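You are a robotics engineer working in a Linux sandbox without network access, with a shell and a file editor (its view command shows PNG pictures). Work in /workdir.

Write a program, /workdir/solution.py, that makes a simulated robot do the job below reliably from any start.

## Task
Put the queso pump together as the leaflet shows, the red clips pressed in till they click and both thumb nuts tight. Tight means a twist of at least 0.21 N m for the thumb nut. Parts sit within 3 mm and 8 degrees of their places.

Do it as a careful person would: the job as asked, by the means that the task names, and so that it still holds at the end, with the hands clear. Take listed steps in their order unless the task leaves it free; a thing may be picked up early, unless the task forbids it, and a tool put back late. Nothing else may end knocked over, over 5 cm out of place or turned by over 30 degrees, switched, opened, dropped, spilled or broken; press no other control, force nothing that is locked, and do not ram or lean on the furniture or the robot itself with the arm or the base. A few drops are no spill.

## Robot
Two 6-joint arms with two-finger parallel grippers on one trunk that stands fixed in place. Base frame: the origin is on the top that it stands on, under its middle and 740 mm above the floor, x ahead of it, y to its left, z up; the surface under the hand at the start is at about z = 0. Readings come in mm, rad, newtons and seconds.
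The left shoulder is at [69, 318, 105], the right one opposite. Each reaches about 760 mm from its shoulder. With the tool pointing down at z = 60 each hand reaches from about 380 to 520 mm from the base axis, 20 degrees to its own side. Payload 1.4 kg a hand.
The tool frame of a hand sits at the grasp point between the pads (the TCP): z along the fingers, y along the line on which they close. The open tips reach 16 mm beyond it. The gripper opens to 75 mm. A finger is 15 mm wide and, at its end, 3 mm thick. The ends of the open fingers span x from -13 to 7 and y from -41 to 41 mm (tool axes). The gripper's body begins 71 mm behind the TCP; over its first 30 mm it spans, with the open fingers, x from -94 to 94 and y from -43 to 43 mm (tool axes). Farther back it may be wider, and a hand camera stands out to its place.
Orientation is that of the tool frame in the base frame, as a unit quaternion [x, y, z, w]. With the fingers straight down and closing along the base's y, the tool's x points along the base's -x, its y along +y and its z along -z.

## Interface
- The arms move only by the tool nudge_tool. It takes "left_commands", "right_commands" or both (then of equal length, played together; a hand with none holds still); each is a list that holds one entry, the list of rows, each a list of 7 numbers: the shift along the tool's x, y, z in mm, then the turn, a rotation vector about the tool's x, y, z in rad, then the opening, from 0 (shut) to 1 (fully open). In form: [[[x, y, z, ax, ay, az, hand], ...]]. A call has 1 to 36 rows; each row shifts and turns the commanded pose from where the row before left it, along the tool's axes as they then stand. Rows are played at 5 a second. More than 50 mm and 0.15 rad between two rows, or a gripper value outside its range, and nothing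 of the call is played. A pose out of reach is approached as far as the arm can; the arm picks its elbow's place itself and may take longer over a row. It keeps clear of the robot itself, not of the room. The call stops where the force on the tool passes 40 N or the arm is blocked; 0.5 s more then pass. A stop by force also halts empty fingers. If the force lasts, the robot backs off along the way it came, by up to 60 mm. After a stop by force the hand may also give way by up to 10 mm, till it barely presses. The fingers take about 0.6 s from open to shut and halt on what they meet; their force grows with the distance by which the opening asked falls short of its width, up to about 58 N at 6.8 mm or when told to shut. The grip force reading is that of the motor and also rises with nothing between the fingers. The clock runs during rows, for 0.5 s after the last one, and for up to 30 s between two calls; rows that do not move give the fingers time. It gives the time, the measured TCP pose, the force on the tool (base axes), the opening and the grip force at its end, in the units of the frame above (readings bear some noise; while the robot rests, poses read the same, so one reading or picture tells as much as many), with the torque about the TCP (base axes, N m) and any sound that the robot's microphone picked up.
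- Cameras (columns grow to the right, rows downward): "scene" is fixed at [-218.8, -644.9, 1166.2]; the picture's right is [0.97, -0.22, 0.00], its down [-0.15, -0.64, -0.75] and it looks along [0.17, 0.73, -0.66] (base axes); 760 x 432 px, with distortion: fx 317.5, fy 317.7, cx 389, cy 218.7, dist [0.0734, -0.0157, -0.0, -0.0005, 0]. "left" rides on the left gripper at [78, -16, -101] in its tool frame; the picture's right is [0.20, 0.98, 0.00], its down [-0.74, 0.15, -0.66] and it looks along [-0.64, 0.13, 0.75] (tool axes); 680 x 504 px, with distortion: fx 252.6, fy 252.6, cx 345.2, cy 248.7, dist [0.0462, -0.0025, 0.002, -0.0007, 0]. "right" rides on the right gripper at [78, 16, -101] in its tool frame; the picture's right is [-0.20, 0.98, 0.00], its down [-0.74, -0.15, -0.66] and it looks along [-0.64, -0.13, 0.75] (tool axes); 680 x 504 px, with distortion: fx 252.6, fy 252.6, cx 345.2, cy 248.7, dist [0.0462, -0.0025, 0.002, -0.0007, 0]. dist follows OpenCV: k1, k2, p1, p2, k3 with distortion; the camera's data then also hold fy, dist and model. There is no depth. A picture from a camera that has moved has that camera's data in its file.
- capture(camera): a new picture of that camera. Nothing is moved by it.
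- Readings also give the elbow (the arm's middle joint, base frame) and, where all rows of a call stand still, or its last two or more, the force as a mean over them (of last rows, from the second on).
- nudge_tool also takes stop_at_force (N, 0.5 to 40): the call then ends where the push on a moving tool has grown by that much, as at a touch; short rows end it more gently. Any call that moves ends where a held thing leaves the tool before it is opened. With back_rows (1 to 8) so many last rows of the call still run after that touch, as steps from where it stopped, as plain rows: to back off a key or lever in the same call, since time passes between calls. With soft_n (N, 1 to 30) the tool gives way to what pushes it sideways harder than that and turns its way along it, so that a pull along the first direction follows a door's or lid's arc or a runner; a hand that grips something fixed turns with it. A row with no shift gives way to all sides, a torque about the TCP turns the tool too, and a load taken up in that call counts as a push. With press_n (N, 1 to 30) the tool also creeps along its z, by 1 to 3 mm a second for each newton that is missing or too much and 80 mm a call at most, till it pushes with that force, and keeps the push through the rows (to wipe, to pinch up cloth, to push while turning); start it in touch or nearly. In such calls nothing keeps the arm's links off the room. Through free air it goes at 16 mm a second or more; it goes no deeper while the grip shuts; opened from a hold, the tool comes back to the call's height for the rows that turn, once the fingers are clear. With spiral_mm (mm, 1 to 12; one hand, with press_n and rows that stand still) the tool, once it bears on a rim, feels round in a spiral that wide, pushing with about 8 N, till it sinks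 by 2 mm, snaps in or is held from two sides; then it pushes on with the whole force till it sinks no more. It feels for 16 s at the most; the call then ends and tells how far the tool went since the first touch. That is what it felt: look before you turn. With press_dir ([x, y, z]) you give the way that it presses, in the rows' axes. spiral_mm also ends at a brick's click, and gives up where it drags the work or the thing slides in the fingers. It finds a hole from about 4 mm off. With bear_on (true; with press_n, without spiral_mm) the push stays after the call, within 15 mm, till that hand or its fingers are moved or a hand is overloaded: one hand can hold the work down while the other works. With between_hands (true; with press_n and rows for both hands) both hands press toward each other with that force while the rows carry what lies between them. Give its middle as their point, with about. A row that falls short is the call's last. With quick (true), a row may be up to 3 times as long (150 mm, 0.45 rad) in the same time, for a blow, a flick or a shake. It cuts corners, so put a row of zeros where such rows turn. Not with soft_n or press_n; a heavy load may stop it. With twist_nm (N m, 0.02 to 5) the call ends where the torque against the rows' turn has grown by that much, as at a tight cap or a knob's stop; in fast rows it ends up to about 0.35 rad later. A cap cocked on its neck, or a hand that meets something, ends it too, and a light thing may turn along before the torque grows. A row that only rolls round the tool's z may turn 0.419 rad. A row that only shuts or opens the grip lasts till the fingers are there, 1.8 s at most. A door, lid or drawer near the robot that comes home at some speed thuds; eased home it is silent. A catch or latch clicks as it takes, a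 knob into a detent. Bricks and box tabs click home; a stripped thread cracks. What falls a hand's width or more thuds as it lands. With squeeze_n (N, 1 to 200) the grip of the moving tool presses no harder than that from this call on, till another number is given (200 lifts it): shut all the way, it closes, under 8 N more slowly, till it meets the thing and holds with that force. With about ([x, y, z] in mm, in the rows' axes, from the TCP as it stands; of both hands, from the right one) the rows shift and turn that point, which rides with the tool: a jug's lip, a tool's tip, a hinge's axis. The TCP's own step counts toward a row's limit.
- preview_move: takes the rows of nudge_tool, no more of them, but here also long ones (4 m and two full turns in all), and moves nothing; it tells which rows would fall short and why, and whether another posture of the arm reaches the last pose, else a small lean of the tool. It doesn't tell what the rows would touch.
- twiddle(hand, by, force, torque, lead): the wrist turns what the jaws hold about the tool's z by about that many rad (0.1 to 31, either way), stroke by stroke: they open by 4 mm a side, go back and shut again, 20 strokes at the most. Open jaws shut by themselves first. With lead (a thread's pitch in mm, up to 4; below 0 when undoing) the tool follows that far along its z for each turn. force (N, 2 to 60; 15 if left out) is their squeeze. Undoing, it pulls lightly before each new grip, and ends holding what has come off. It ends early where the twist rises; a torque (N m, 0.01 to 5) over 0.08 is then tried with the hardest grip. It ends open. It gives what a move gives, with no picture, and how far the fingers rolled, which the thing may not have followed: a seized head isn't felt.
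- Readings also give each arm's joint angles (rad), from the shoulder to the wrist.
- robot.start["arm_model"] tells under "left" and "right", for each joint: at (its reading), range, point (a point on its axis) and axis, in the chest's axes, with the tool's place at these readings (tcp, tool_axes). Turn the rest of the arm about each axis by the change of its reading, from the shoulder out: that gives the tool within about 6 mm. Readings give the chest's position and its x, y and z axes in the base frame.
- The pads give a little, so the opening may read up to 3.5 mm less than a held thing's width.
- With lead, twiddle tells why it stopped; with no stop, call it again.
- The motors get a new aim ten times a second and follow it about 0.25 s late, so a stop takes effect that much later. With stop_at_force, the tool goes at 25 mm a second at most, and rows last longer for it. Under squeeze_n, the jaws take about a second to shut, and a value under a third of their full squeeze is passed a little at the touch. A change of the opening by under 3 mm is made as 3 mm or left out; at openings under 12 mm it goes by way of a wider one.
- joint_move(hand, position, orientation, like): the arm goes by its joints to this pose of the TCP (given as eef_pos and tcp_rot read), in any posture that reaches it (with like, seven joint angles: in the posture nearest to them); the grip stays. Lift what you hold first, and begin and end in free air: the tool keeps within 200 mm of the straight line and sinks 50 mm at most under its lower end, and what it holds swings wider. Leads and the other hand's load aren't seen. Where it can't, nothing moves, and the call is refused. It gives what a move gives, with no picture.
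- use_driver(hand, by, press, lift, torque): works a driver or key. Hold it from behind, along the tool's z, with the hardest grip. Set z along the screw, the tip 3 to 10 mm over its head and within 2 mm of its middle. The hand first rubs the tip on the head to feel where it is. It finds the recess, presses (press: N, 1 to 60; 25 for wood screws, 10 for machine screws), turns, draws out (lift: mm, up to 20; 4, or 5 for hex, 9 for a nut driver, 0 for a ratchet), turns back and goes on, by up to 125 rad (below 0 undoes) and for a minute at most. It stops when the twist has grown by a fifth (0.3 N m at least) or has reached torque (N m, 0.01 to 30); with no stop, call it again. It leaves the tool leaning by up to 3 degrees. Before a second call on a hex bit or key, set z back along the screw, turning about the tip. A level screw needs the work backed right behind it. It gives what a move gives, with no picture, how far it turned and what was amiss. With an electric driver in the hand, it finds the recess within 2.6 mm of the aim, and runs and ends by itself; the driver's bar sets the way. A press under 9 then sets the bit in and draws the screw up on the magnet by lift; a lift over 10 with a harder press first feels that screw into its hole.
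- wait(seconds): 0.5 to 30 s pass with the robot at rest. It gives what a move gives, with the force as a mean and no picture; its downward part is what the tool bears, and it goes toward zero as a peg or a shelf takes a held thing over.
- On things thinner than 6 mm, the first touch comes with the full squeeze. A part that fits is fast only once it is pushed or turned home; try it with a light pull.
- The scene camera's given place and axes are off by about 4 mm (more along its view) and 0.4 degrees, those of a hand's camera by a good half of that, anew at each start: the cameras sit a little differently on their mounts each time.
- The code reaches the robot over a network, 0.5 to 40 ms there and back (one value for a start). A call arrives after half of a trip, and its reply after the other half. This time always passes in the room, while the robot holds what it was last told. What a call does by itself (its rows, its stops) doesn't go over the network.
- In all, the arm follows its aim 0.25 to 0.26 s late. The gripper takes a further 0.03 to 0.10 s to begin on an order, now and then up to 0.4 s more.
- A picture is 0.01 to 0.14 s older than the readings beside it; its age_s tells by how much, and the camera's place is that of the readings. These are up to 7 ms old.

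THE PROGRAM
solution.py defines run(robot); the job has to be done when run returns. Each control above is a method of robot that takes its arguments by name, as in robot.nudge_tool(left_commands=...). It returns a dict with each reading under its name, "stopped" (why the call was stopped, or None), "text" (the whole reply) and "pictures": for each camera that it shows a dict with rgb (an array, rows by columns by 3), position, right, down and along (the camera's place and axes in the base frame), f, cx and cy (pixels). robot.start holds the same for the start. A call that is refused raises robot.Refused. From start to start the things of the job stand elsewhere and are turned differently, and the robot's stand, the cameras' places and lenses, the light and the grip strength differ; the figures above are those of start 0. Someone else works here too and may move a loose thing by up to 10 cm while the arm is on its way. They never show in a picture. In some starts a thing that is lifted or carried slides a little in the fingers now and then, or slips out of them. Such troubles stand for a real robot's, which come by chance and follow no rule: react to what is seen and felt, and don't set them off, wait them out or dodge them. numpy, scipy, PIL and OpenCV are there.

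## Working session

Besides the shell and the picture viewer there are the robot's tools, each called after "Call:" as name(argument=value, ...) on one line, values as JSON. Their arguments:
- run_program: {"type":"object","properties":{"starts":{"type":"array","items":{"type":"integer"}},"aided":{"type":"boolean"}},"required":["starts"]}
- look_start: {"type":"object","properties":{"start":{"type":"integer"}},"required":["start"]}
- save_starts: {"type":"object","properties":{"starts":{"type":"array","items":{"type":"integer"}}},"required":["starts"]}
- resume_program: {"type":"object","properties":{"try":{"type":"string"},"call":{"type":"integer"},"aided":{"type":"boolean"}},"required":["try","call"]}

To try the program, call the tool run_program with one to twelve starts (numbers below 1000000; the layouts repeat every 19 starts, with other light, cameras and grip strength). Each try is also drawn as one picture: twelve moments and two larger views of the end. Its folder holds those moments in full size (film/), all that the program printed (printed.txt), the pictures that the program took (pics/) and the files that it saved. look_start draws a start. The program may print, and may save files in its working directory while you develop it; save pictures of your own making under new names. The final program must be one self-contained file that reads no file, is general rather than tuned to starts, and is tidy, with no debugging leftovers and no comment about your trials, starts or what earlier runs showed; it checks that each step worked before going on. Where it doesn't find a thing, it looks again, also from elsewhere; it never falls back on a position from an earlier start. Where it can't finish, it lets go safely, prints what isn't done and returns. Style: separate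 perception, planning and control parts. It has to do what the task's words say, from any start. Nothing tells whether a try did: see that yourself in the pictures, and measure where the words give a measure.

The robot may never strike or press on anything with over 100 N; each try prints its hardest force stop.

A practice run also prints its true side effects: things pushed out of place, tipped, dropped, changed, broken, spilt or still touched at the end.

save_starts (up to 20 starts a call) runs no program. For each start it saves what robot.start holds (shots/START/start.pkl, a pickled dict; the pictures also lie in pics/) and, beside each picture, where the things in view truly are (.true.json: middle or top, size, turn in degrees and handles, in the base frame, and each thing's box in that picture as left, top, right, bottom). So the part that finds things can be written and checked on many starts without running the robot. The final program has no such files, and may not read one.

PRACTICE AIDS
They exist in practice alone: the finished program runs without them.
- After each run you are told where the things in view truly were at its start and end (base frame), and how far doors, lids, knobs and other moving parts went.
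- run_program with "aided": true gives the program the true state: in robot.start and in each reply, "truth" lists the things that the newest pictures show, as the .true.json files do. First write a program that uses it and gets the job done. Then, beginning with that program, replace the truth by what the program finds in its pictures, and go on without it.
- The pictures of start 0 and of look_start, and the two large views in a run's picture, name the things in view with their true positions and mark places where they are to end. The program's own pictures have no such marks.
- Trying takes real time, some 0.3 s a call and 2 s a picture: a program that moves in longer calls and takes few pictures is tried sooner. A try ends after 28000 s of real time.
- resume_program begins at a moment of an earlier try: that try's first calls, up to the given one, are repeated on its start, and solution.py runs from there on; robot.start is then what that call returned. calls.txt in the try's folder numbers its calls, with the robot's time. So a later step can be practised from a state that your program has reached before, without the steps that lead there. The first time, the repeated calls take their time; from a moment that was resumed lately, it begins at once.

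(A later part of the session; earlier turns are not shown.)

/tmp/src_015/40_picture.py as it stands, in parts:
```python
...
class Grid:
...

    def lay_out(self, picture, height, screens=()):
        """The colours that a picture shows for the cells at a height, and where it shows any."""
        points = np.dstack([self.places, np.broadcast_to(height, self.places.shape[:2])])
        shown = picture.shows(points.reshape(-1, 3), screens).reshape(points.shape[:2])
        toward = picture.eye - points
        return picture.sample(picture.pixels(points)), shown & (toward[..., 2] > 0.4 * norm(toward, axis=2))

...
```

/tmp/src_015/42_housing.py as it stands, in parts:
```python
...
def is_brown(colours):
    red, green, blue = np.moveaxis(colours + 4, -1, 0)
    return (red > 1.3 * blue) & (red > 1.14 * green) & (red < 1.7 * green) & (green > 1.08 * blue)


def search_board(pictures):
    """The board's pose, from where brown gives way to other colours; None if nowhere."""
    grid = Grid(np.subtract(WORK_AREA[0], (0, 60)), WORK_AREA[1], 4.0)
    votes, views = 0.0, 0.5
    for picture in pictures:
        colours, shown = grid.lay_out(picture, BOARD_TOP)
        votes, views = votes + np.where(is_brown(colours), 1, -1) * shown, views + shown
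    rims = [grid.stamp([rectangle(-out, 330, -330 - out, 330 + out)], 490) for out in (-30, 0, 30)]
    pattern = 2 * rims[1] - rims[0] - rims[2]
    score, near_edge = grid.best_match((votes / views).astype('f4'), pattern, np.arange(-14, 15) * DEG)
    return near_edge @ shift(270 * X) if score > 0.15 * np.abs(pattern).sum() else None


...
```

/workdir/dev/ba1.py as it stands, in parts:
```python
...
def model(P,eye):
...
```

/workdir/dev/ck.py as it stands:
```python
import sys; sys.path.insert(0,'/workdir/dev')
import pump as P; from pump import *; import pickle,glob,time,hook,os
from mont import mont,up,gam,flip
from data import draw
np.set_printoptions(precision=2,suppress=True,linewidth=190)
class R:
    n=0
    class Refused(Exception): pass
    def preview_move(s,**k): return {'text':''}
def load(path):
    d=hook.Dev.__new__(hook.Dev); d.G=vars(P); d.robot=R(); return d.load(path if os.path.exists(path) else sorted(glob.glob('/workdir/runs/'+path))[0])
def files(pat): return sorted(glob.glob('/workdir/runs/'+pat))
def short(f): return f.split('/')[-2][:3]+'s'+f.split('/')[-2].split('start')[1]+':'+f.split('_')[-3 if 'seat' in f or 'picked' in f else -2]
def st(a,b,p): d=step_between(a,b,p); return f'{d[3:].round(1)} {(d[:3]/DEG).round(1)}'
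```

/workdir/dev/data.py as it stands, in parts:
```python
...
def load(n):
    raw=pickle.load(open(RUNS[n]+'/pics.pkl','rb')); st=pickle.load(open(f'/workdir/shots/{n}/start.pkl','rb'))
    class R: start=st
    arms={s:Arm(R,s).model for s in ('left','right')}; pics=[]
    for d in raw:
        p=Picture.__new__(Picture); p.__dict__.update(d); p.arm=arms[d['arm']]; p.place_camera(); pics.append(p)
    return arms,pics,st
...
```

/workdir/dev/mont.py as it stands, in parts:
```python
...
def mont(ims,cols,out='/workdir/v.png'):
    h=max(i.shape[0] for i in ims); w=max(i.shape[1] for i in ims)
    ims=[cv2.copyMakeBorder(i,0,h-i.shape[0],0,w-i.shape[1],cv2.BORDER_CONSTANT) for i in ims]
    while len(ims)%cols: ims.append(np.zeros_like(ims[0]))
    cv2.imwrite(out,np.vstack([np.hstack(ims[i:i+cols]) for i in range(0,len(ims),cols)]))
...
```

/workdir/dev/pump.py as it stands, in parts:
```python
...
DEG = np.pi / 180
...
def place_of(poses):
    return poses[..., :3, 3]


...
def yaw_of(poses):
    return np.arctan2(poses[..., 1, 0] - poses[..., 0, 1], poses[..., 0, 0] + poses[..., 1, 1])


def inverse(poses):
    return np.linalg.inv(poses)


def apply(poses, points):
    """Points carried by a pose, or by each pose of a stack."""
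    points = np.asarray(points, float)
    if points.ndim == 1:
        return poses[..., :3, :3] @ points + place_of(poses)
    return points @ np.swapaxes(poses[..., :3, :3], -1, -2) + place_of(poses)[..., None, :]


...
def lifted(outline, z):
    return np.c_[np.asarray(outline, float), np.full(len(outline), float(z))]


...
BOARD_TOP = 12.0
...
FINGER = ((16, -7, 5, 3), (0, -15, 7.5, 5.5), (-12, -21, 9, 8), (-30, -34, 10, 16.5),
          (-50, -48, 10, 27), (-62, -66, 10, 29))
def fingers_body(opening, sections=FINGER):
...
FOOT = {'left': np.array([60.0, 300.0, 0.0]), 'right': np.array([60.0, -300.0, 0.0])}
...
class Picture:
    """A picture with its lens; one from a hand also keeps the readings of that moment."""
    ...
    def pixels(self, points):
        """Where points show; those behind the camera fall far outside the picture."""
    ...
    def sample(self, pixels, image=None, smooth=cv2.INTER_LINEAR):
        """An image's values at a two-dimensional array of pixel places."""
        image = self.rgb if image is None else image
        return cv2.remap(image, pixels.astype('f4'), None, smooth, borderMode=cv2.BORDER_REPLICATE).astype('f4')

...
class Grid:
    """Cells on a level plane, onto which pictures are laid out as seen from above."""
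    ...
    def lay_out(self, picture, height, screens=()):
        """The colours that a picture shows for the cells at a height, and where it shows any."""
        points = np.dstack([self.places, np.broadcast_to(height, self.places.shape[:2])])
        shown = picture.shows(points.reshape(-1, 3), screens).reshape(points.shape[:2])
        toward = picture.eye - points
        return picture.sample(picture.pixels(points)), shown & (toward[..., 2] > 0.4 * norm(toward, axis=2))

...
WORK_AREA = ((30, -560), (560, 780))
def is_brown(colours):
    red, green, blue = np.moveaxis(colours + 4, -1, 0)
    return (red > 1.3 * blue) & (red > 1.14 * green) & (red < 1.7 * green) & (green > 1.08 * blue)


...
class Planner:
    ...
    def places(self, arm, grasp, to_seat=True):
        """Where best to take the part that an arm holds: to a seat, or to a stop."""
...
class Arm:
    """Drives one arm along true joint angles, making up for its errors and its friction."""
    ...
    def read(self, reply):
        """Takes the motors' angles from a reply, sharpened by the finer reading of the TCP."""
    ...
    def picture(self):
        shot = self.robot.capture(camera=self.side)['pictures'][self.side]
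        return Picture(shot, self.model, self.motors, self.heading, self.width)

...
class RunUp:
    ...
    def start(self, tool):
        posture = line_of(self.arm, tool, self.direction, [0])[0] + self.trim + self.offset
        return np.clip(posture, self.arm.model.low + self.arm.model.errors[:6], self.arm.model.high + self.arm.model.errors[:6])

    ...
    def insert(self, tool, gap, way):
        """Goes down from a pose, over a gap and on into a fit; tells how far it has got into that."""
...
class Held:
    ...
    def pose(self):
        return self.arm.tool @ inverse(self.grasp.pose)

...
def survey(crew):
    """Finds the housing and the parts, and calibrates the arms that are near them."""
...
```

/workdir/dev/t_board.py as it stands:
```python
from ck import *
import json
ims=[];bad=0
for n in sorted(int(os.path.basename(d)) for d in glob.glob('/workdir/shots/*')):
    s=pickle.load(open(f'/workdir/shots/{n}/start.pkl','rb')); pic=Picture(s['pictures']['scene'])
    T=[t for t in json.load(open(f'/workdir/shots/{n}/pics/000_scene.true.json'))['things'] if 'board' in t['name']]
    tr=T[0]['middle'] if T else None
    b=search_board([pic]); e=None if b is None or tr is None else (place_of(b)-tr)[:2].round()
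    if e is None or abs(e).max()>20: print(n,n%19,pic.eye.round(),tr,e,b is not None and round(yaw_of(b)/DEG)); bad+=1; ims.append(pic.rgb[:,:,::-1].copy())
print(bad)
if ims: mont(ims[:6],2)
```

```bash
cd /workdir && export OMP_NUM_THREADS=1; python3 -c "
import json
print([t for t in json.load(open('/workdir/shots/23/pics/000_scene.true.json'))['things'] if 'board' in t['name']])"; cat dev/data.py | head -40
```

```text
[{'name': 'brown prep board', 'centre': [436.0, 350.0, 6.0], 'size': [660.0, 540.0, 12.0], 'yaw': -90.0, 'tilt': 0, 'foot_top_z': [0.0, 12.0], 'box': [383, 227, 580, 320]}]
import sys; sys.path.insert(0,'/workdir/dev')
import pump as P; from pump import *; import pickle,glob,time,rec
from mont import mont,up,gam,flip
np.set_printoptions(precision=2,suppress=True,linewidth=190)
RUNS={int(d.split('start')[1]):d for d in glob.glob('/workdir/runs/00[78]_start*')}
def load(n):
    raw=pickle.load(open(RUNS[n]+'/pics.pkl','rb')); st=pickle.load(open(f'/workdir/shots/{n}/start.pkl','rb'))
    class R: start=st
    arms={s:Arm(R,s).model for s in ('left','right')}; pics=[]
    for d in raw:
        p=Picture.__new__(Picture); p.__dict__.update(d); p.arm=arms[d['arm']]; p.place_camera(); pics.append(p)
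    return arms,pics,st
def truth(n):
    out=[]
    for name,kw,r in rec.load(RUNS[n]+'/rec.pkl'):
        t=r.get('truth') or []; t=t if isinstance(t,list) else t['things']
        for a in t:
            if 'centre' in a and not any(a['name']==b['name'] and norm(np.subtract(a['centre'],b['centre']))<4 for b in out): out.append(a)
    return out
def draw(pic,items,crop=None,size=None,g=.7):
    im=gam(np.ascontiguousarray(pic.rgb[:,:,::-1]),g); U=[pic.edges_of(b,T)[1] for b,T in items]; A=np.vstack(U+[np.zeros((0,2))])
    lo=np.zeros(2,int); f=1
    if crop is not None and len(A):
        c=(A.min(0)+A.max(0))/2; h=(A.max(0)-A.min(0)).max()/2+crop; lo=np.maximum(c-h,0).astype(int); hi=(c+h).astype(int); im=im[lo[1]:hi[1],lo[0]:hi[0]]
    if size: f=size/max(im.shape[:2]); im=up(im,f)
    for a,b in (A-lo+.5)*f-.5: cv2.circle(im,(int(a*16),int(b*16)),11,(0,255,0),-1,cv2.LINE_AA,4)
    return flip(im)
NAMES={'bronze bush':'bush','black rotor':'rotor','white roller':'roller','blue retainer':'retainer','pump tube':'tube','clear cover':'cover','red tube clip':'clip','thumb nut':'nut'}
def calibrated(n):
    arms,pics,st=load(n); H,B,L,E=pickle.load(open(f'/tmp/cal{n}.pkl','rb'))
    for s in arms: arms[s].errors=E[s]
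    for p in pics: p.place_camera()
    tr=truth(n); h=[t for t in tr if 'housing' in t['name']][0]; b=[t for t in tr if 'board' in t['name']][0]
    Ht=shift((*h['centre'][:2],12))@turn(Z,(h['yaw']+90)*DEG)@shift(12*X); Bt=shift((*b['centre'][:2],0))@turn(Z,(b['yaw']+90)*DEG)
    M=turn(Z,yaw_of(B)-yaw_of(Bt)); M=shift(place_of(H)*(1,1,0)-apply(M,place_of(Ht)*(1,1,0)))@M
    parts=[dict(t,name=NAMES[t['name']],at=apply(M,t['centre'])) for t in tr if t['name'] in NAMES]
    return arms,pics,H,B,L,parts
```

```bash
cd /workdir && export OMP_NUM_THREADS=1; sed -i "s/T\[0\]\['middle'\]/T[0]['centre']/" dev/t_board.py; python3 dev/t_board.py
```

```text
2 2 [-1207.   -82.  1427.] [436.0, 350.0, 6.0] [-20. -22.] 0
3 3 [-415. -874. 1452.] [420.0, 358.0, 6.0] [-50. -22.] 12
6 6 [-1318.   -87.  1320.] [436.0, 350.0, 6.0] [ 8. 22.] 0
11 11 [-1155.    38.  1570.] [436.0, 350.0, 6.0] [-40. -14.] 0
14 14 [-518. -739.  871.] [436.0, 350.0, 6.0] [ -4. -22.] 0
15 15 [-119. -830.  696.] None None -2
17 17 [-1058.  -988.   834.] [436.0, 350.0, 6.0] [-61.  18.] 11
18 18 [-1163.  -218.  1331.] [436.0, 350.0, 6.0] [-24.   2.] 0
23 4 [-556. -794.  647.] [436.0, 350.0, 6.0] [ -16. -409.] 2
100 5 [ -691. -1221.   700.] [436.0, -50.0, 6.0] [-32.   7.] 1
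104 9 [-616. -811.  596.] [436.0, 350.0, 6.0] [ -20. -467.] -1
105 10 [-1261. -1354.   833.] [427.0, 361.0, 6.0] None False
106 11 [-1246.  -882.   882.] [436.0, 350.0, 6.0] [-32. -10.] 0
110 15 [-1402.  -150.  1163.] None None -1
112 17 [-1039. -1050.   603.] [436.0, 350.0, 6.0] None False
116 2 [-1240.   -88.  1393.] [436.0, 350.0, 6.0] [-44.   4.] -3
119 5 [-1150.  -340.  1175.] [436.0, -50.0, 6.0] [-32.   3.] 1
129 15 [-546. -937. 1316.] None None -1
131 17 [ -817. -1030.   972.] [436.0, 350.0, 6.0] [-4. 22.] 0
132 18 [-1013.  -192.  1470.] [436.0, 350.0, 6.0] [-24.   6.] 0
135 2 [-1272.  -878.   837.] [436.0, 350.0, 6.0] [-28. -26.] 0
21
```

```bash
cd /workdir && export OMP_NUM_THREADS=1; cat > /tmp/v1.py <<'EOF'
import sys; sys.path.insert(0,'/workdir/dev')
from ck import *
ims=[]
for n in (23,104,105,112,17,3):
    s=pickle.load(open(f'/workdir/shots/{n}/start.pkl','rb')); pic=Picture(s['pictures']['scene'])
    grid=Grid((30,-620),(760,780),3.5); c,sh=grid.lay_out(pic,12); 
    a=(c*sh[...,None])[::-1,::-1,::-1].astype('u1'); b=np.repeat((is_brown(c)*sh*255)[::-1,::-1,None],3,2).astype('u1')
    ims.append(np.vstack([cv2.resize(pic.rgb[:,:,::-1],(400,227)),a,b]))
mont(ims,3)
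EOF
python3 /tmp/v1.py
```

```text
(no output)
```

View /workdir/v.png

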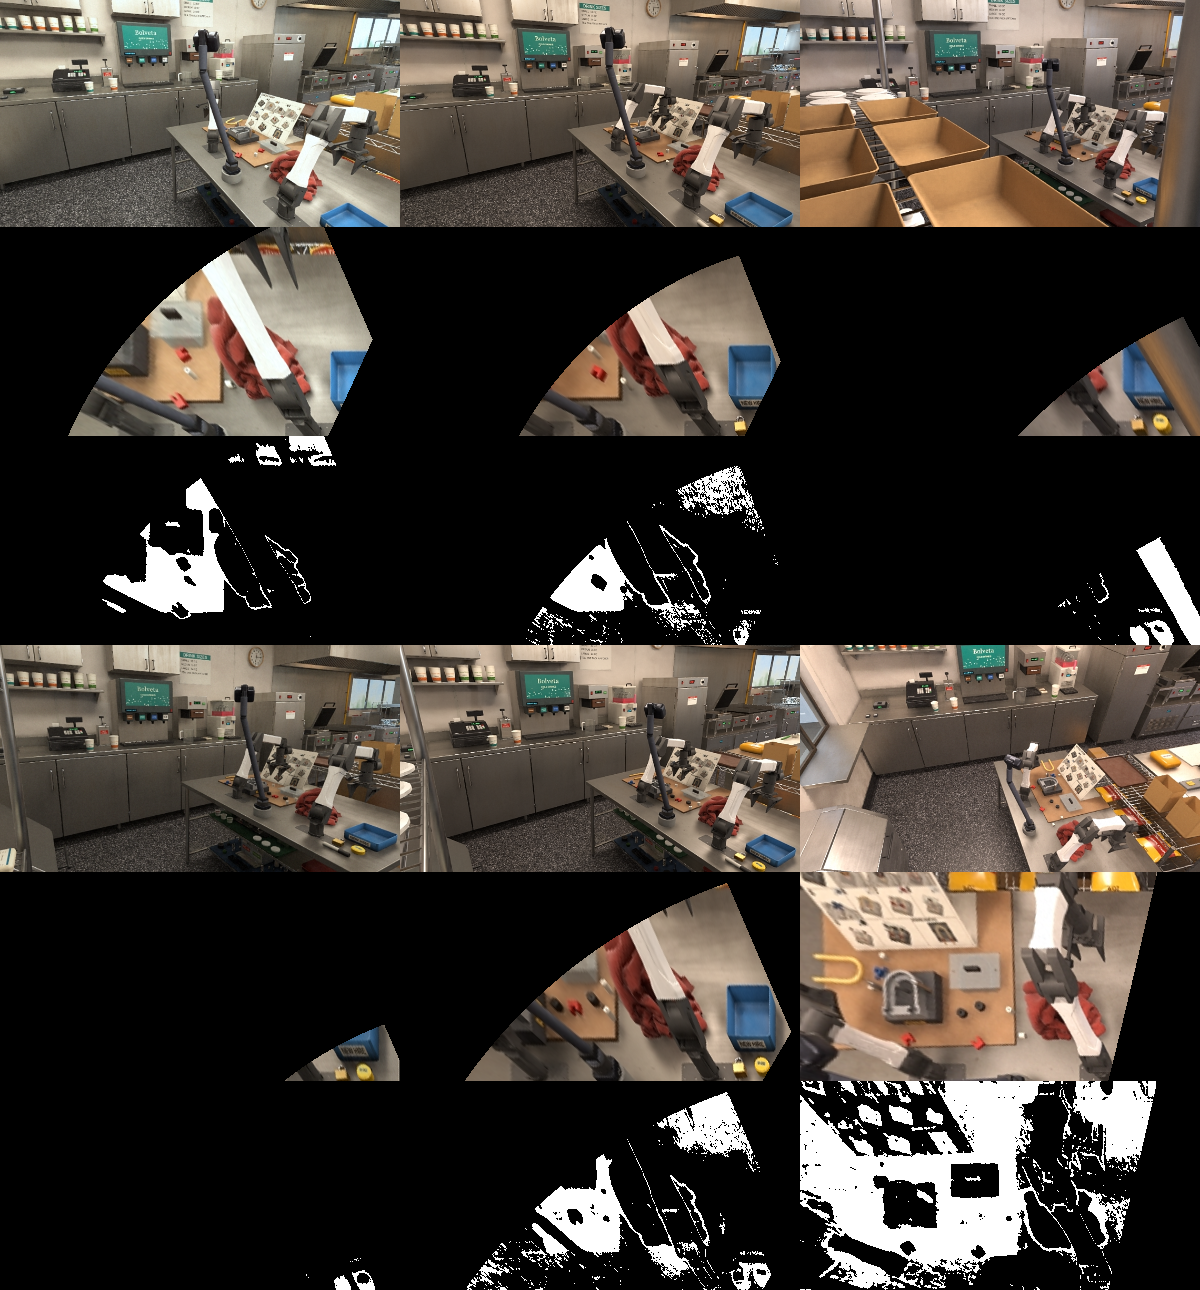

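```bash
cd /workdir && export OMP_NUM_THREADS=1; cat > /tmp/v1.py <<'EOF'
import sys; sys.path.insert(0,'/workdir/dev')
from ck import *
import json
rows=[]
for n in sorted(int(os.path.basename(d)) for d in glob.glob('/workdir/shots/*')):
    r=R(); r.start=s=pickle.load(open(f'/workdir/shots/{n}/start.pkl','rb')); row=[]
    def chroma(c): c=c.reshape(-1,3)+1.; return np.median(c[:,[0,2]]/c[:,1:2],0)
    pic=Picture(s['pictures']['scene']); row+=[*chroma(pic.rgb)]
    pts=lifted(Grid((-60,-200),(120,200),10).places.reshape(-1,2),0); row+=[*chroma(pic.sample(pic.pixels(pts)[None]))]
    T=[t for t in json.load(open(f'/workdir/shots/{n}/pics/000_scene.true.json'))['things'] if 'board' in t['name']]
    c=T[0]['centre'] if T else [436,350,6]
    pts=lifted(Grid((-260,-320),(0,320),10).places.reshape(-1,2)+c[:2],12); cc=pic.sample(pic.pixels(pts)[None])[0]; cc=cc[(cc[:,0]>1.45*cc[:,2])&(cc[:,0]<1.7*cc[:,1])]; row+=[*chroma(cc)]
    for side in FOOT:
        a=Arm(r,side); pic=Picture(s['pictures'][side]); tool=pic.pose@inverse(a.model.mount)
        p=np.vstack([fingers_body(75,FINGER[2:5]).solids[i].mean(0) for i in range(4)]); u=pic.pixels(apply(tool,p))
        u=(u[:,None]+np.stack(np.meshgrid(np.arange(-6,7),np.arange(-6,7)),-1).reshape(-1,2))
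        cc=pic.sample(u); m=cc.reshape(-1,3).mean(0); row+=[m[0]/m[1],m[2]/m[1],m[1]]
        # table under the hand
        pts=lifted(Grid((-60,-60),(60,60),10).places.reshape(-1,2)+place_of(tool)[:2],0); row+=[*chroma(pic.sample(pic.pixels(pts)[None]))]
    rows.append(row)
    if n in (3,17,23,104,116,0,1): print(n,np.array(row))
rows=np.array(rows); print('mean',np.median(rows,0)); print('std',rows.std(0)); print(rows.min(0)); print(rows.max(0))
print('table/all',(rows[:,2:4]/rows[:,:2]).mean(0),(rows[:,2:4]/rows[:,:2]).std(0),'board/all',(rows[:,4:6]/rows[:,:2]).mean(0),(rows[:,4:6]/rows[:,:2]).std(0))
x=rows[:,14:16]/rows[:,11:13]; print('right table/finger',np.median(x,0),np.percentile(x,[10,90],axis=0), np.percentile(rows[:,14:16],[10,90],axis=0))
EOF
python3 /tmp/v1.py
```

```text
0 [ 1.09  0.95  1.06  0.95  1.32  0.76  1.17  0.87 30.29  1.28  0.77  1.1   0.96 33.99  1.06  0.94]
1 [ 1.12  0.86  1.1   0.87  1.32  0.71  1.13  0.83 37.05  1.05  0.89  1.15  0.84 52.26  1.02  0.92]
3 [ 1.16  0.88  1.13  0.9   1.39  0.71  1.25  0.82 38.72  1.23  0.83  1.17  0.91 35.98  1.1   0.89]
17 [ 1.12  0.87  1.12  0.87  1.36  0.71  1.16  0.86 34.69  1.32  0.73  1.14  0.89 34.6   1.1   0.87]
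23 [ 1.04  0.9   1.03  0.9   1.25  0.73  1.18  0.82 50.4   1.31  0.71  1.15  0.83 41.33  1.08  0.85]
104 [ 1.13  0.86  1.12  0.86  1.38  0.69  1.12  0.81 37.66  1.06  0.91  1.13  0.84 36.29  1.09  0.84]
116 [ 1.16  0.86  1.14  0.86  1.36  0.71  1.11  0.87 47.92  1.03  0.96  1.15  0.9  34.85  1.08  0.9 ]
mean [ 1.09  0.9   1.07  0.9   1.31  0.73  1.15  0.85 38.07  1.21  0.8   1.13  0.91 38.92  1.08  0.91]
std [0.03 0.03 0.03 0.03 0.04 0.03 0.05 0.04 6.15 0.12 0.09 0.04 0.05 5.81 0.03 0.03]
[ 1.    0.85  0.99  0.84  1.22  0.68  1.05  0.79 25.78  1.    0.7   0.96  0.8  28.34  0.95  0.84]
[ 1.16  0.99  1.14  0.99  1.39  0.79  1.27  0.95 54.47  1.35  0.99  1.23  0.99 58.09  1.12  1.  ]
table/all [0.99 1.  ] [0.01 0.01] board/all [1.2  0.81] [0.02 0.01]
right table/finger [0.96 0.99] [[0.9  0.97]
 [0.98 1.09]] [[1.03 0.86]
 [1.1  0.95]]
```

```bash
cd /workdir && export OMP_NUM_THREADS=1; python3 - <<'EOF'
import re
p='/workdir/src/40_picture.py'; s=open(p).read()
s=s.replace('''    def lay_out(self, picture, height, screens=()):
        """The colours that a picture shows for the cells at a height, and where it shows any."""''','''    def lay_out(self, picture, height, screens=(), steep=0.4):
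        """The colours that a picture shows for the cells at a height, and where it sees them steeply enough."""''')
s=s.replace("toward[..., 2] > 0.4 * norm(toward, axis=2)","toward[..., 2] > steep * norm(toward, axis=2)")
open(p,'w').write(s)
p='/workdir/src/42_housing.py'; s=open(p).read()
s=s.replace('''    return (red > 1.3 * blue) & (red > 1.14 * green) & (red < 1.7 * green) & (green > 1.08 * blue)''','''    return (red > 1.42 * blue) & (red > 1.15 * green) & (red < 1.7 * green) & (green > 1.12 * blue)''')
s=s.replace("colours, shown = grid.lay_out(picture, BOARD_TOP)\n","colours, shown = grid.lay_out(picture, BOARD_TOP, steep=0.4 if picture.arm else 0.15)\n")
open(p,'w').write(s)
EOF
python3 build.py; python3 dev/t_board.py; cat > dev/t_board2.py <<'EOF'
from ck import *
for f in files('01[56]_start*/ck_*survey.pkl'):
    job=load(f); pics=job.pictures; b=search_board([p for p in pics if p.arm is pics[0].arm])
    print(short(f),b is not None and st(job.site.board,b,np.array([-200,0,0])))
EOF
python3 dev/t_board2.py
```

```text
2 2 [-1207.   -82.  1427.] [436.0, 350.0, 6.0] [-20. -26.] 0
10 10 [-320. -814.  761.] [427.0, 361.0, 6.0] [-15.  21.] 3
11 11 [-1155.    38.  1570.] [436.0, 350.0, 6.0] [-36. -14.] 0
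14 14 [-518. -739.  871.] [436.0, 350.0, 6.0] [ -4. -22.] 0
15 15 [-119. -830.  696.] None None -1
18 18 [-1163.  -218.  1331.] [436.0, 350.0, 6.0] [-24.   6.] 0
23 4 [-556. -794.  647.] [436.0, 350.0, 6.0] [-20. -21.] 1
100 5 [ -691. -1221.   700.] [436.0, -50.0, 6.0] [-32.   2.] 0
106 11 [-1246.  -882.   882.] [436.0, 350.0, 6.0] [-32.   2.] 0
110 15 [-1402.  -150.  1163.] None None -1
112 17 [-1039. -1050.   603.] [436.0, 350.0, 6.0] [-32. -30.] 0
119 5 [-1150.  -340.  1175.] [436.0, -50.0, 6.0] [-28.  -2.] 0
129 15 [-546. -937. 1316.] None None 0
131 17 [ -817. -1030.   972.] [436.0, 350.0, 6.0] [-4. 23.] 1
135 2 [-1272.  -878.   837.] [436.0, 350.0, 6.0] [-24. -26.] 0
15
015s1:0064 [4.  0.1 0.6] [-0.   0.  -0.4]
015s11:0037 [ 2.4 -3.1  0.6] [0.1 0.1 0.3]
015s12:0064 [ 1.5 -4.9  0.8] [0.1 0.1 0.6]
015s13:0036 [ 1.8 -1.3  0.6] [ 0.1  0.  -0.3]
015s14:0037 [ 4.5 -1.9  0. ] [-0.1 -0.1 -0.6]
015s15:0037 [ 2.5 -2.4 -0.1] [ 0.1 -0.1 -0.3]
015s17:0035 [ 2.  -1.3  0.2] [ 0.   0.1 -0.3]
015s18:0037 [ 1.4 -3.8  1.1] [ 0.   0.2 -0. ]
015s3:0036 [ 2.  -1.5 -0. ] [ 0.  -0.1  0.5]
015s5:0067 [ 2.9 -2.3  0.2] [ 0.1 -0.1  0.3]
015s8:0036 [ 1.8 -4.5  1. ] [0.1 0.2 0.1]
015s9:0036 [ 3.  -4.8  1.1] [0.  0.2 0.3]
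016s19:0036 [ 0.3 -3.5  1. ] [ 0.   0.2 -0. ]
016s21:0037 [-0.8 -2.4  0.2] [ 0.  -0.1  0.3]
016s22:0036 [ 1.9 -1.1  0.1] [-0.1 -0.1  0.5]
016s26:0063 [0.1 0.4 1.1] [-0.1  0.3 -0.5]
016s27:0036 [ 2.9 -4.2  0.9] [0.1 0.1 0.2]
016s28:0037 [ 3.  -0.9  1. ] [0.  0.2 0.3]
016s29:0038 [ 2.3 -0.9  0.5] [-0.1  0.   0.5]
016s32:0036 [ 1.5 -0.8  0.8] [ 0.   0.1 -0.3]
016s33:0036 [ 1.3 -3.2  0.1] [ 0.  -0.  -0.7]
016s35:0100 [31.5 58.9  0. ] [ 0.1  0.  -9.9]
016s36:0036 [ 0.8 -0.6  0.4] [ 0.1  0.2 -0.3]
```

```bash
cd /workdir && export OMP_NUM_THREADS=1; head -60 runs/016_start35/log.txt | cut -c1-260; cat > /tmp/v1.py <<'EOF'
import sys; sys.path.insert(0,'/workdir/dev')
from ck import *
job=load('016_start35/ck_*survey.pkl'); pics=job.pictures; site=job.site
print(place_of(site.board),yaw_of(site.board)/DEG,place_of(site.housing),[p.arm.side[0] for p in pics])
ims=[]
for side in ('left','right'):
    grid = Grid(np.subtract(WORK_AREA[0], (0, 60)), WORK_AREA[1], 2.5); v=0;w=.5;col=0
    for p in pics:
        if p.arm.side==side:
            c,sh=grid.lay_out(p,12); v=v+np.where(is_brown(c),1,-1)*sh; w=w+sh; col=col+c*sh[...,None]
    ims+=[(col/w[...,None])[::-1,::-1,::-1].astype('u1'),np.repeat((127+127*v/w)[::-1,::-1,None],3,2).astype('u1')]
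    b=search_board([p for p in pics if p.arm.side==side]); print(place_of(b),yaw_of(b)/DEG)
mont(ims,2)
EOF
python3 /tmp/v1.py
```

```text
[77 170s]   reply fell short {}
[79 172s] !! the left arm was stopped: fell short
[94 217s]   reply fell short {}
[96 219s] !! the left arm was stopped: fell short
[100 226s] hunt roller None False False
[100 226s] housing [227.8  81.1  12. ] 91.4 parts [('tube', [431.0, 339.0, 17.0]), ('cover', [425.0, -165.0, 33.0]), ('retainer', [302.0, 361.0, 21.0]), ('rotor', [205.0, 360.0, 31.0]), ('bush', [421.0, 66.0, 15.0]), ('clip', [278.0, -103.0, 17.0]), ('clip', [
[100 226s] choose bush left cost 3.2 seat 0 w 35/47 at [422.  67.  30.] lean 0
[102 237s]  follow_part bush True 0.78/331 0.90/325 [424.1  67.9  15.9] tilt 3 ov1
[102 237s] choose bush left cost 3.1 seat 0 w 35/47 at [422.  70.  31.] lean 7
[104 241s]  follow_part bush True 0.86/658 0.89/328 [423.   66.2  14.6] tilt 0 ov2
[104 241s] choose bush left cost 3.2 seat 0 w 35/47 at [424.  67.  30.] lean 0
[106 245s]  follow_part bush True 0.87/988 0.90/330 [422.3  65.5  14.5] tilt 2 ov3
[106 245s] choose bush left cost 3.6 seat 0 w 35/47 at [424.  66.  31.] lean 2
[108 250s]  land miss [ 0.1 -0.1 -1. ]
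[110 251s]  first_held 0.85/344 [2.3 0.2 0.4] [-0.7 -0.3 -0.5]deg w 33.5 ov4
[112 253s]  follow_held 0.78/343 0.80/335 [-0.1  0.1  0.4] [0.2 0.  0. ]deg w 33.5 ov5
[112 253s] places 39 left cost 0.9 seat 0 w 35/47 at [228.  80.  74.] lean 0
[115 260s]   run () tip miss [-0.4 -1.  -1.3] [-0.2 -0.2  0.2]deg F [-0.5 -0.9  0.1]
[116 260s]  follow_held 0.81/343 0.81/339 [-0.1  0.1  0.1] [-0.1 -0.2  0. ]deg w 33.5 ov6
[116 260s]   housing 0.89/1900 [ 0.  0. -1.] [-0.5  0.   0. ]deg
[118 264s]   run () tip miss [ 1.   0.8 -0.2] [ 0.   0.1 -0.1]deg F [-0.4 -0.8  0.3]
[119 264s]  follow_held 0.81/343 0.82/340 [-0.  -0.   0.1] [-0.1 -0.1  0. ]deg w 33.5 ov7
[119 264s]   housing 0.88/1903 [ 0.2  0.5 -1.1] [-0.3  0.1 -0. ]deg
[121 269s]   run (11.5,) tip miss [ -0.2   0.5 -10.5] [0.1 0.2 0.1]deg F [-0.4  0.2 -0.3]
[122 271s]   run (18.5,) tip miss [  0.2   0.  -17.5] [-0.   0.1  0.2]deg F [-0.2  0.5  0. ]
[123 272s]   run (28.5,) tip miss [ -0.2   0.4 -28.7] [0.1 0.2 0. ]deg F [-0.4 -0.7  0.2]
[124 274s]   run (38.5,) tip miss [ -0.7   1.  -38.8] [0.2 0.3 0. ]deg F [-0.7  1.2 -0.4]
[125 276s]   run (48.5,) tip miss [ -0.4   0.9 -48. ] [0.1 0.3 0. ]deg F [-0.2  0.9 -1.4]
[126 277s]   run (54.8,) tip miss [  0.2   0.4 -52.3] [-0.   0.2  0. ]deg F [-0.6 -1.   2.9]
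[132 286s]   housing 0.92/2165 [0.  0.  0.4] [-0.2  0.   0. ]deg
[132 286s]   housing 0.88/2736 [-0. -0. -1.] [-0.2  0.  -0. ]deg
[132 286s]  at seat bush 0.95 [ 0.8 -0.5 -1.1] [-0.6 -0.2  1.6]deg ['ov8', 'ov9']
[132 286s] DONE bush
[133 286s] choose rotor left cost 0.7 seat 0 w 48/62 at [204. 359.  47.] lean 9
[135 291s]  follow_part rotor True 0.83/849 0.83/849 [204.5 361.3  31.4] tilt 2 ov10
[136 291s] choose rotor left cost 0.5 seat 0 w 48/62 at [203. 360.  47.] lean 8
[138 295s]  land miss [ 1.   0.4 -0.1]
[140 297s]  first_held 0.79/882 [-0.   0.2 -1.7] [-0.1 -0.6  0.1]deg w 46.8 ov11
[142 298s]  follow_held 0.81/882 0.81/882 [ 0.  0. -0.] [0.  0.  0.1]deg w 46.8 ov12
[142 298s] places 9 left cost 0.2 seat 0 w 48/62 at [226.  82.  91.] lean 10
[145 306s]   run () tip miss [ 1.1  0.4 -1.2] [ 0.3  0.1 -0.1]deg F [-0.1 -1.   0.9]
[146 306s]  follow_held 0.80/881 0.79/883 [-0.1  0.1  0.2] [-0.1 -0.   0.1]deg w 46.8 ov13
[146 306s]   housing 0.87/1931 [ 0.   0.  -0.4] [-0.2  0.2  0. ]deg
[148 310s]   run () tip miss [-0.3  1.4 -0.4] [-0.1  0.1  0.1]deg F [-0.4 -1.2  0.3]
[149 310s]  follow_held 0.80/880 0.80/881 [ 0. -0. -0.] [-0.1  0.  -0. ]deg w 46.8 ov14
[149 310s]   housing 0.88/1891 [ 0.2  0.2 -0.6] [-0.1  0.2  0.1]deg
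[151 314s]   run () tip miss [ 0.4 -1.5  1.5] [-0.2 -0.   0.1]deg F [-1.3 -0.4 -0.1]
[152 314s]  follow_held 0.79/879 0.79/882 [-0.1  0.   0.1] [-0.  -0.1  0.1]deg w 46.8 ov15
[152 314s]   housing 0.88/1923 [ 0.1 -0.  -0.7] [-0.2  0.1  0. ]deg
[154 318s]   run () tip miss [-0.6  0.8 -0.8] [ 0.2 -0.   0. ]deg F [-0.2 -0.6  0.3]
[155 318s]  follow_held 0.81/880 0.81/880 [ 0.1 -0.  -0.1] [ 0.1  0.  -0.1]deg w 46.8 ov16
[155 318s]   housing 0.88/1895 [-0.1  0.1 -0.6] [-0.2  0.1 -0. ]deg
[157 323s]   run (11.5,) tip miss [ -0.   -0.5 -11.7] [ 0.   0.  -0.2]deg F [ 0.  -0.3  0.4]
[158 325s]   run (18.5,) tip miss [  0.4   0.2 -20. ] [0.2 0.2 0. ]deg F [-0.8 -0.5  0.2]
[159 326s]   run (28.5,) tip miss [  0.5  -0.2 -29.1] [ 0.   0.  -0.2]deg F [-0.2 -1.1  0.6]
[160 328s]   run (38.5,) tip miss [ -0.2  -0.5 -38.6] [-0.  -0.1 -0.3]deg F [-1.   0.6  0.2]
[161 330s]   run (45.8,) tip miss [  0.4  -0.4 -43.3] [-0.1 -0.1 -0.3]deg F [ 0.1 -1.8  5.3]
[167 338s]   housing 0.91/2227 [ 0.2 -0.5 -0.1] [-0.1 -0.1  0.1]deg
[167 338s]   housing 0.92/1948 [-0.6  0.1  0.3] [-0.2 -0.  -0.1]deg
[167 338s]  at seat rotor 0.81 [ 1.2 -0.3 -0.9] [ 0.2 -0.   0. ]deg ['ov17', 'ov18']
[418.11  18.82   0.03] 8.887466788987052 [227.82  81.13  12.  ] ['l', 'l', 'l', 'l', 'l', 'l', 'l', 'l', 'l', 'l', 'l', 'l', 'l', 'l', 'l', 'r', 'r', 'r', 'r', 'r', 'r', 'r', 'r', 'r', 'r', 'r', 'r', 'r', 'r', 'r', 'r']
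[451.96  43.29   0.  ] -1.0
[452.  48.   0.] 0.0
```

View /workdir/v.png

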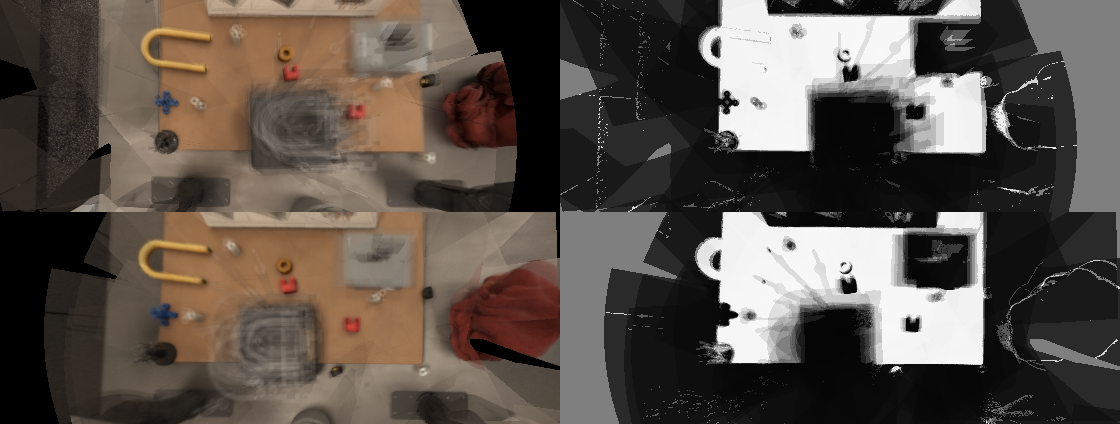

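```bash
cd /workdir && sed -n '75,80p' runs/016_start35/calls.txt | cut -c1-400; echo; sed -n '426,434p' runs/016_start19/calls.txt | cut -c1-400;  grep -n -B8 -A25 "^\[430 " runs/016_start19/log.txt | cut -c1-200 | head -70
```

```text
75 162.0 s nudge_tool
76 166.2 s nudge_tool
77 169.9 s nudge_tool
78 171.1 s nudge_tool
79 171.8 s joint_move
80 179.3 s nudge_tool

426 715.2 s nudge_tool
427 717.5 s nudge_tool
428 718.3 s nudge_tool
429 719.0 s nudge_tool
430 719.7 s joint_move
431 720.5 s nudge_tool
432 721.2 s nudge_tool
433 721.9 s joint_move
434 723.4 s preview_move
269-[416 692s] choose clip left cost 12.3 seat 0 w 33/45 at [161. 248.  30.] lean 12
270-[420 704s]  follow_part clip True 0.83/986 0.86/516 [163.9 250.   12.5] tilt 90 ov102
271-[420 704s] inspected clip ['ov103', 'ov104']
272-[421 704s] choose clip left cost 12.3 seat 0 w 33/45 at [160. 249.  29.] lean 11
273-[424 712s]  follow_part clip True 0.81/1394 0.84/384 [163.7 249.8  12.3] tilt 90 ov105
274-[425 712s] choose clip left cost 12.7 seat 0 w 33/40 at [160. 249.  29.] lean 10
275-[428 718s]   reply fell short {}
276-[429 719s]   reply fell short {}
277:[430 720s] !! clip: the left arm was stopped: fell short
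278-[431 720s]   reply fell short {}
279-[432 721s]   reply fell short {}
280-[433 722s] !! the left arm was stopped: fell short
281-[434 722s] choose clip left cost 12.8 seat 0 w 33/40 at [160. 249.  29.] lean 10
282-[435 724s]   reply fell short {}
283-[436 725s]   reply fell short {}
284-[437 726s] !! the left arm was stopped: fell short
285-[438 726s]   reply fell short {}
286-[439 727s]   reply fell short {}
287-[440 728s] !! the left arm was stopped: fell short
288-[440 728s] !! clip: it is not where it was
289-[441 729s]   reply fell short {}
290-[443 730s] !! the left arm was stopped: fell short
291-[444 731s]   reply fell short {}
292-[446 733s] !! the left arm was stopped: fell short
293-[451 739s] hunt clip [164. 250.  12.] True [164. 252.  13.]
294-[452 739s] choose clip left cost 12.3 seat 0 w 33/45 at [160. 251.  29.] lean 11
295-[456 748s]  follow_part clip True 0.78/1034 0.79/528 [163.4 251.4  12.8] tilt 91 ov106
296-[456 748s] inspected clip ['ov107', 'ov108']
297-[457 748s] choose clip left cost 12.3 seat 0 w 33/45 at [159. 251.  29.] lean 10
298-[460 753s]  follow_part clip True 0.78/1379 0.80/340 [163.6 251.4  12.7] tilt 91 ov109
299-[461 753s] choose clip left cost 12.0 seat 0 w 33/45 at [160. 251.  29.] lean 10
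300-[463 758s]  land miss [-0.4 -1.2  0.2]
301-[465 759s]  first_held 0.84/355 [-0.3  0.6  1.1] [0.2 0.3 1.2]deg w 32.4 ov110
302-[466 760s]   reply fell short {}
```

```bash
cd /workdir && awk -F'[][ ]' '$2>=365 && $2<=440' runs/016_start33/log.txt | cut -c1-200; echo; awk -F'[][ ]' '$2>=360 && $2<=460' runs/016_start32/log.txt | cut -c1-200
```

```text
[366 622s]   reply None {'heard': 'snap'}
[367 624s]   press True
[373 631s]   housing 0.82/1473 [ 0.3  0.1 -0.2] [ 0.5  0.  -0.2]deg
[373 631s]   housing 0.88/1246 [ 0.1 -0.   0. ] [ 0.1  0.1 -0.1]deg
[373 631s]  at seat clip 0.84 [-0.1  0.1 -1.3] [-1.1  1.  -0.7]deg ['ov78', 'ov79']
[373 631s] DONE clip
[374 631s] choose clip left cost 14.7 seat 0 w 33/38 at [187. 352.  33.] lean 20
[378 639s]  follow_part clip True 0.85/625 0.87/324 [192.3 349.3  16.8] tilt 90 ov80
[378 639s] inspected clip ['ov81', 'ov82']
[378 639s] choose clip None
[385 655s]  land miss [-0.5  1.1 -0.1]
[388 661s] PUSHED clip [192. 349.  17.] [  0. -25.   0.] lean 15
[395 680s] hunt clip [193. 324.  17.] True [195. 319.  17.]
[396 680s] choose clip left cost 12.0 seat 0 w 33/47 at [188. 324.  31.] lean 30
[400 691s]  follow_part clip True 0.81/702 0.80/390 [194.1 317.2  16.8] tilt 90 ov83
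[400 691s] inspected clip ['ov84', 'ov85']
[401 691s] choose clip left cost 12.0 seat 0 w 33/47 at [186. 323.  31.] lean 30
[403 697s]  follow_part clip True 0.73/439 0.78/437 [195.  317.9  16.9] tilt 90 ov86
[404 697s] choose clip left cost 11.7 seat 0 w 33/45 at [188. 323.  29.] lean 30
[410 708s]  land miss [-0.1 -0.8 -0.7]
[412 709s]  first_held 0.72/342 [ 0.5  0.1 -2. ] [-0.2  0.5 -0.9]deg w 32.0 ov87
[413 710s]   reply fell short {}
[414 711s]   reply fell short {}
[415 712s] !! clip: the left arm was stopped: fell short
[417 714s]   reply fell short {}
[418 714s]   reply fell short {}
[419 714s] !! the left arm was stopped: fell short
[420 714s]  follow_held 0.73/343 0.73/347 [ 0.  -0.  -0.1] [ 0.  -0.  -0.1]deg w 32.0 ov88
[420 714s] places 75 left cost 11.0 seat None w 33/47 at [205. 614.  29.] lean 30
[421 716s]   reply fell short {}
[422 717s]   reply fell short {}
[423 717s] !! clip: the left arm was stopped: fell short
[425 719s]   reply fell short {}
[426 720s]   reply fell short {}
[427 720s] !! the left arm was stopped: fell short
[428 720s]  follow_held 0.73/343 0.73/345 [ 0.   0.  -0.1] [ 0.  0. -0.]deg w 32.0 ov89
[428 720s] places 75 left cost 11.0 seat None w 33/47 at [205. 614.  29.] lean 30
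[429 722s]   reply fell short {}
[430 722s]   reply fell short {}
[431 723s] !! clip: the left arm was stopped: fell short
[433 725s]   reply fell short {}
[434 726s]   reply fell short {}
[435 726s] !! the left arm was stopped: fell short
[435 726s] places 75 left cost 11.0 seat None w 33/47 at [205. 614.  29.] lean 30
[436 728s]   reply fell short {}
[437 728s]   reply fell short {}
[438 729s] !! clip: the left arm was stopped: fell short
[440 731s]   reply fell short {}

[361 614s]   housing 0.83/1476 [0.  0.  0.2] [ 0.3 -0.3  0. ]deg
[361 614s]   housing 0.88/1247 [-0.4 -0.6  0. ] [0.2 0.  0. ]deg
[361 614s]  at seat clip 0.82 [ 0.4  0.1 -0.9] [-1.1 -0.6 -1. ]deg ['ov84', 'ov85']
[361 614s] DONE clip
[361 614s] choose clip None
[365 624s]  follow_part clip True 0.81/813 0.82/400 [146.7 349.2  13.1] tilt 75 ov86
[365 624s] inspected clip ['ov87', 'ov88']
[365 624s] choose clip None
[368 635s]   reply fell short {}
[370 637s] !! clip: the left arm was stopped: fell short
[371 638s] choose clip None
[376 648s]  land miss [-0.4  0.6 -0.2]
[379 654s] PUSHED clip [147. 349.  13.] [  0. -25.   0.] lean 15
[387 666s] hunt clip [147. 324.  13.] True [141. 323.  12.]
[387 666s] choose clip None
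[391 680s]  follow_part clip True 0.84/822 0.87/411 [141.4 322.   11.8] tilt 74 ov89
[391 680s] inspected clip ['ov90', 'ov91']
[391 680s] choose clip None
[394 684s]   reply fell short {}
[396 686s] !! clip: the left arm was stopped: fell short
[396 686s] choose clip None
[396 686s] !! clip: no grasp reaches it, and it cannot be pushed
[396 686s] choose clip None
[400 696s]   reply fell short {}
[402 697s] !! the left arm was stopped: fell short
[402 697s]  follow_part clip True 0.83/415 0.86/412 [141.  321.   11.6] tilt 75 ov92
[402 697s] inspected clip ['ov93']
[402 697s] choose clip None
[407 708s]  land miss [-0.2 -1.1 -0.2]
[410 714s] PUSHED clip [141. 321.  12.] [-12. -22.   0.] lean 15
[418 736s]   reply fell short {}
[420 737s] !! the left arm was stopped: fell short
[425 747s] hunt clip [129. 299.  12.] True [135. 310.   5.]
[425 747s] choose clip None
[425 747s] !! clip: it is not where it was
[443 800s] hunt clip [135. 310.   5.] True [133. 310.   5.]
[443 800s] choose clip None
[443 800s] !! clip: it is not where it was
[447 817s] hunt clip [133. 310.   5.] True [134. 311.   5.]
[447 817s] choose clip None
[447 817s] !! clip: it is not where it was
[452 831s] hunt clip [134. 311.   5.] True [133. 311.   5.]
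[452 831s] choose clip None
[452 831s] !! clip: it is not where it was
[457 845s] hunt clip [133. 311.   5.] True [331. 474.  35.]
[457 845s] choose clip left cost 15.3 seat 0 w 33/38 at [334. 471.  47.] lean 23
```

```bash
cd /workdir && cat dev/h_prev.py; ls runs | tr '\n' ' '; for d in runs/009_* runs/010_*; do echo $d; head -c 1500 $d/printed.txt; done 2>/dev/null | head -60; python3 - <<'EOF'
import pickle,numpy as np
s=pickle.load(open('/workdir/shots/0/start.pkl','rb')); print(s['arm_model']['left'])
EOF
```

```text
import pickle
def run(robot):
    a=Arm(robot,'left'); m=a.model; rng=np.random.default_rng(0)
    a.follow([m.raised(a.aim,60)]); a.anchor(); a.opening=45
    q0=joints_for(turn(Z,1.0)@shift((190,0,130))@DOWN); a.follow([q0]); T0=link_frames(a.command)[6]; out=[]
    while len(out)<420:
        T=turn(Z,1.0)@shift((rng.uniform(50,170),0,rng.uniform(12,35)))@turn(Y,rng.uniform(-.6,.9))@turn(X,rng.uniform(-.7,.7))@turn(Z,rng.uniform(-2,2))@DOWN
        q=joints_for(T)
        if not m.room(q)>.03: continue
        S=inverse(T0)@T
        try: r=robot.preview_move(left_commands=[[[*map(float,place_of(S)),*map(float,turn_of(S)),.6]]]); out.append((q,r['text']))
        except robot.Refused as e: out.append((q,'REFUSED '+str(e)))
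    pickle.dump(out,open('prev.pkl','wb'))
    for q,t in out[:4]: print(t[:420])
002_start10 003_start11 004_start11 005_start11 006_start11 007_start0 007_start1 008_start10 008_start12 008_start16 008_start17 008_start2 008_start3 008_start4 008_start5 008_start6 008_start7 008_start8 008_start9 009_start0 010_start6 010_start8 011_start6 012_start6 013_start6 014_start6 015_start1 015_start11 015_start12 015_start13 015_start14 015_start15 015_start17 015_start18 015_start3 015_start5 015_start8 015_start9 016_start19 016_start21 016_start22 016_start23 016_start26 016_start27 016_start28 016_start29 016_start32 016_start33 016_start35 016_start36 runs/009_start0
left hand would fall short: row 1 (row 1: the arm would meet the robot's body; short by 33.0 mm and 0.332 rad; no clear posture reaches the last pose from here)
every row is in reach
every row is in reach
left hand would fall short: row 1 (row 1: the arm would meet the robot's body; short by 64.0 mm and 0.192 rad; no clear posture reaches the last pose from here)
runs/010_start6
sim 726s real 966s cpu 45s calls 437; [72] bush: it lies 2.7 mm and 3 degrees from its seat | [109] bush: it lies 2.9 mm and 3 degrees from its seat |  "/workdir/dev/hook.py", line 62, in guard
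    try: fn()
         ~~^^
  File "solution.py", line 2391, in <lambda>
    dev=hook.Dev(globals(),robot); dev.guard(lambda: real_run(dev.robot))
                                                     ~~~~~~~~^^^^^^^^^^^
  File "solution.py", line 2381, in run
    job.assemble()
    ~~~~~~~~~~~~^^
  File "solution.py", line 2171, in assemble
    self.fill_a_seat(kind)
    ~~~~~~~~~~~~~~~~^^^^^^
  File "/workdir/dev/hook.py", line 27, in w
    r=fn(*a,**k)
  File "solution.py", line 2179, in fill_a_seat
    self.deliver()
    ~~~~~~~~~~~~^^
  File "solution.py", line 2285, in deliver
    self.put_in(reach)
    ~~~~~~~~~~~^^^^^^^
  File "solution.py", line 2349, in put_in
    press_home(self, reach, run_up, tool)
    ~~~~~~~~~~^^^^^^^^^^^^^^^^^^^^^^^^^^^
  File "solution.py", line 2002, in press_home
    raise SystemError('clip')
SystemError: clip

runs/010_start8
sim 111s real 127s cpu 30s calls 66; [38] bush: it is not where it was | [56] bush: there is no place to take it to | [57] bush: there is no place to take it to | [58] bush: there is no place to take it to | [59] bush: there is no place to take it to | [60] bush: there is no place to take it to | [61] bush: there is no place to take it to | [62] bush: there is no place to take it to | [63] bush: there is no place to take it to | [64] bush: there is no place to take it to | [65] bush: there is no place to take it to | [66] bush: there is no place to take it to | [66] not done: the bush could not be put in
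{'at': [-1.0828, 0.35395, 0.0, 1.41476, 1.3556, 1.56207, -1.07757], 'range': [[-2.58309, 3.01942], [-1.53589, 2.05949], [0.0, 0.0], [0.03491, 3.05433], [-1.53589, 1.53589], [0.03491, 3.10669], [-2.05949, 2.05949]], 'point': [[60.0, 300.0, -40.9], [69.4, 317.7, 0.0], [69.4, 317.7, 0.0], [112.3, 398.5, 247.7], [230.5, 621.1, 258.3], [249.6, 657.1, 185.0], [231.6, 622.6, 149.0]], 'axis': [[0.0, 0.0, -1.0], [-0.8833, 0.4689, 0.0], [0.0, 0.0, 0.0], [-0.8833, 0.4689, 0.0], [-0.8833, 0.4689, 0.0], [0.4688, 0.8831, 0.0171], [-0.0157, -0.011, 0.9998]], 'slides': [False, False, False, False, False, False, False], 'tcp': [189.7, 623.8, 17.4], 'tool_axes': [[-0.9999, -0.005, -0.0158], [-0.0052, 0.9999, 0.011], [0.0157, 0.011, -0.9998]]}
```

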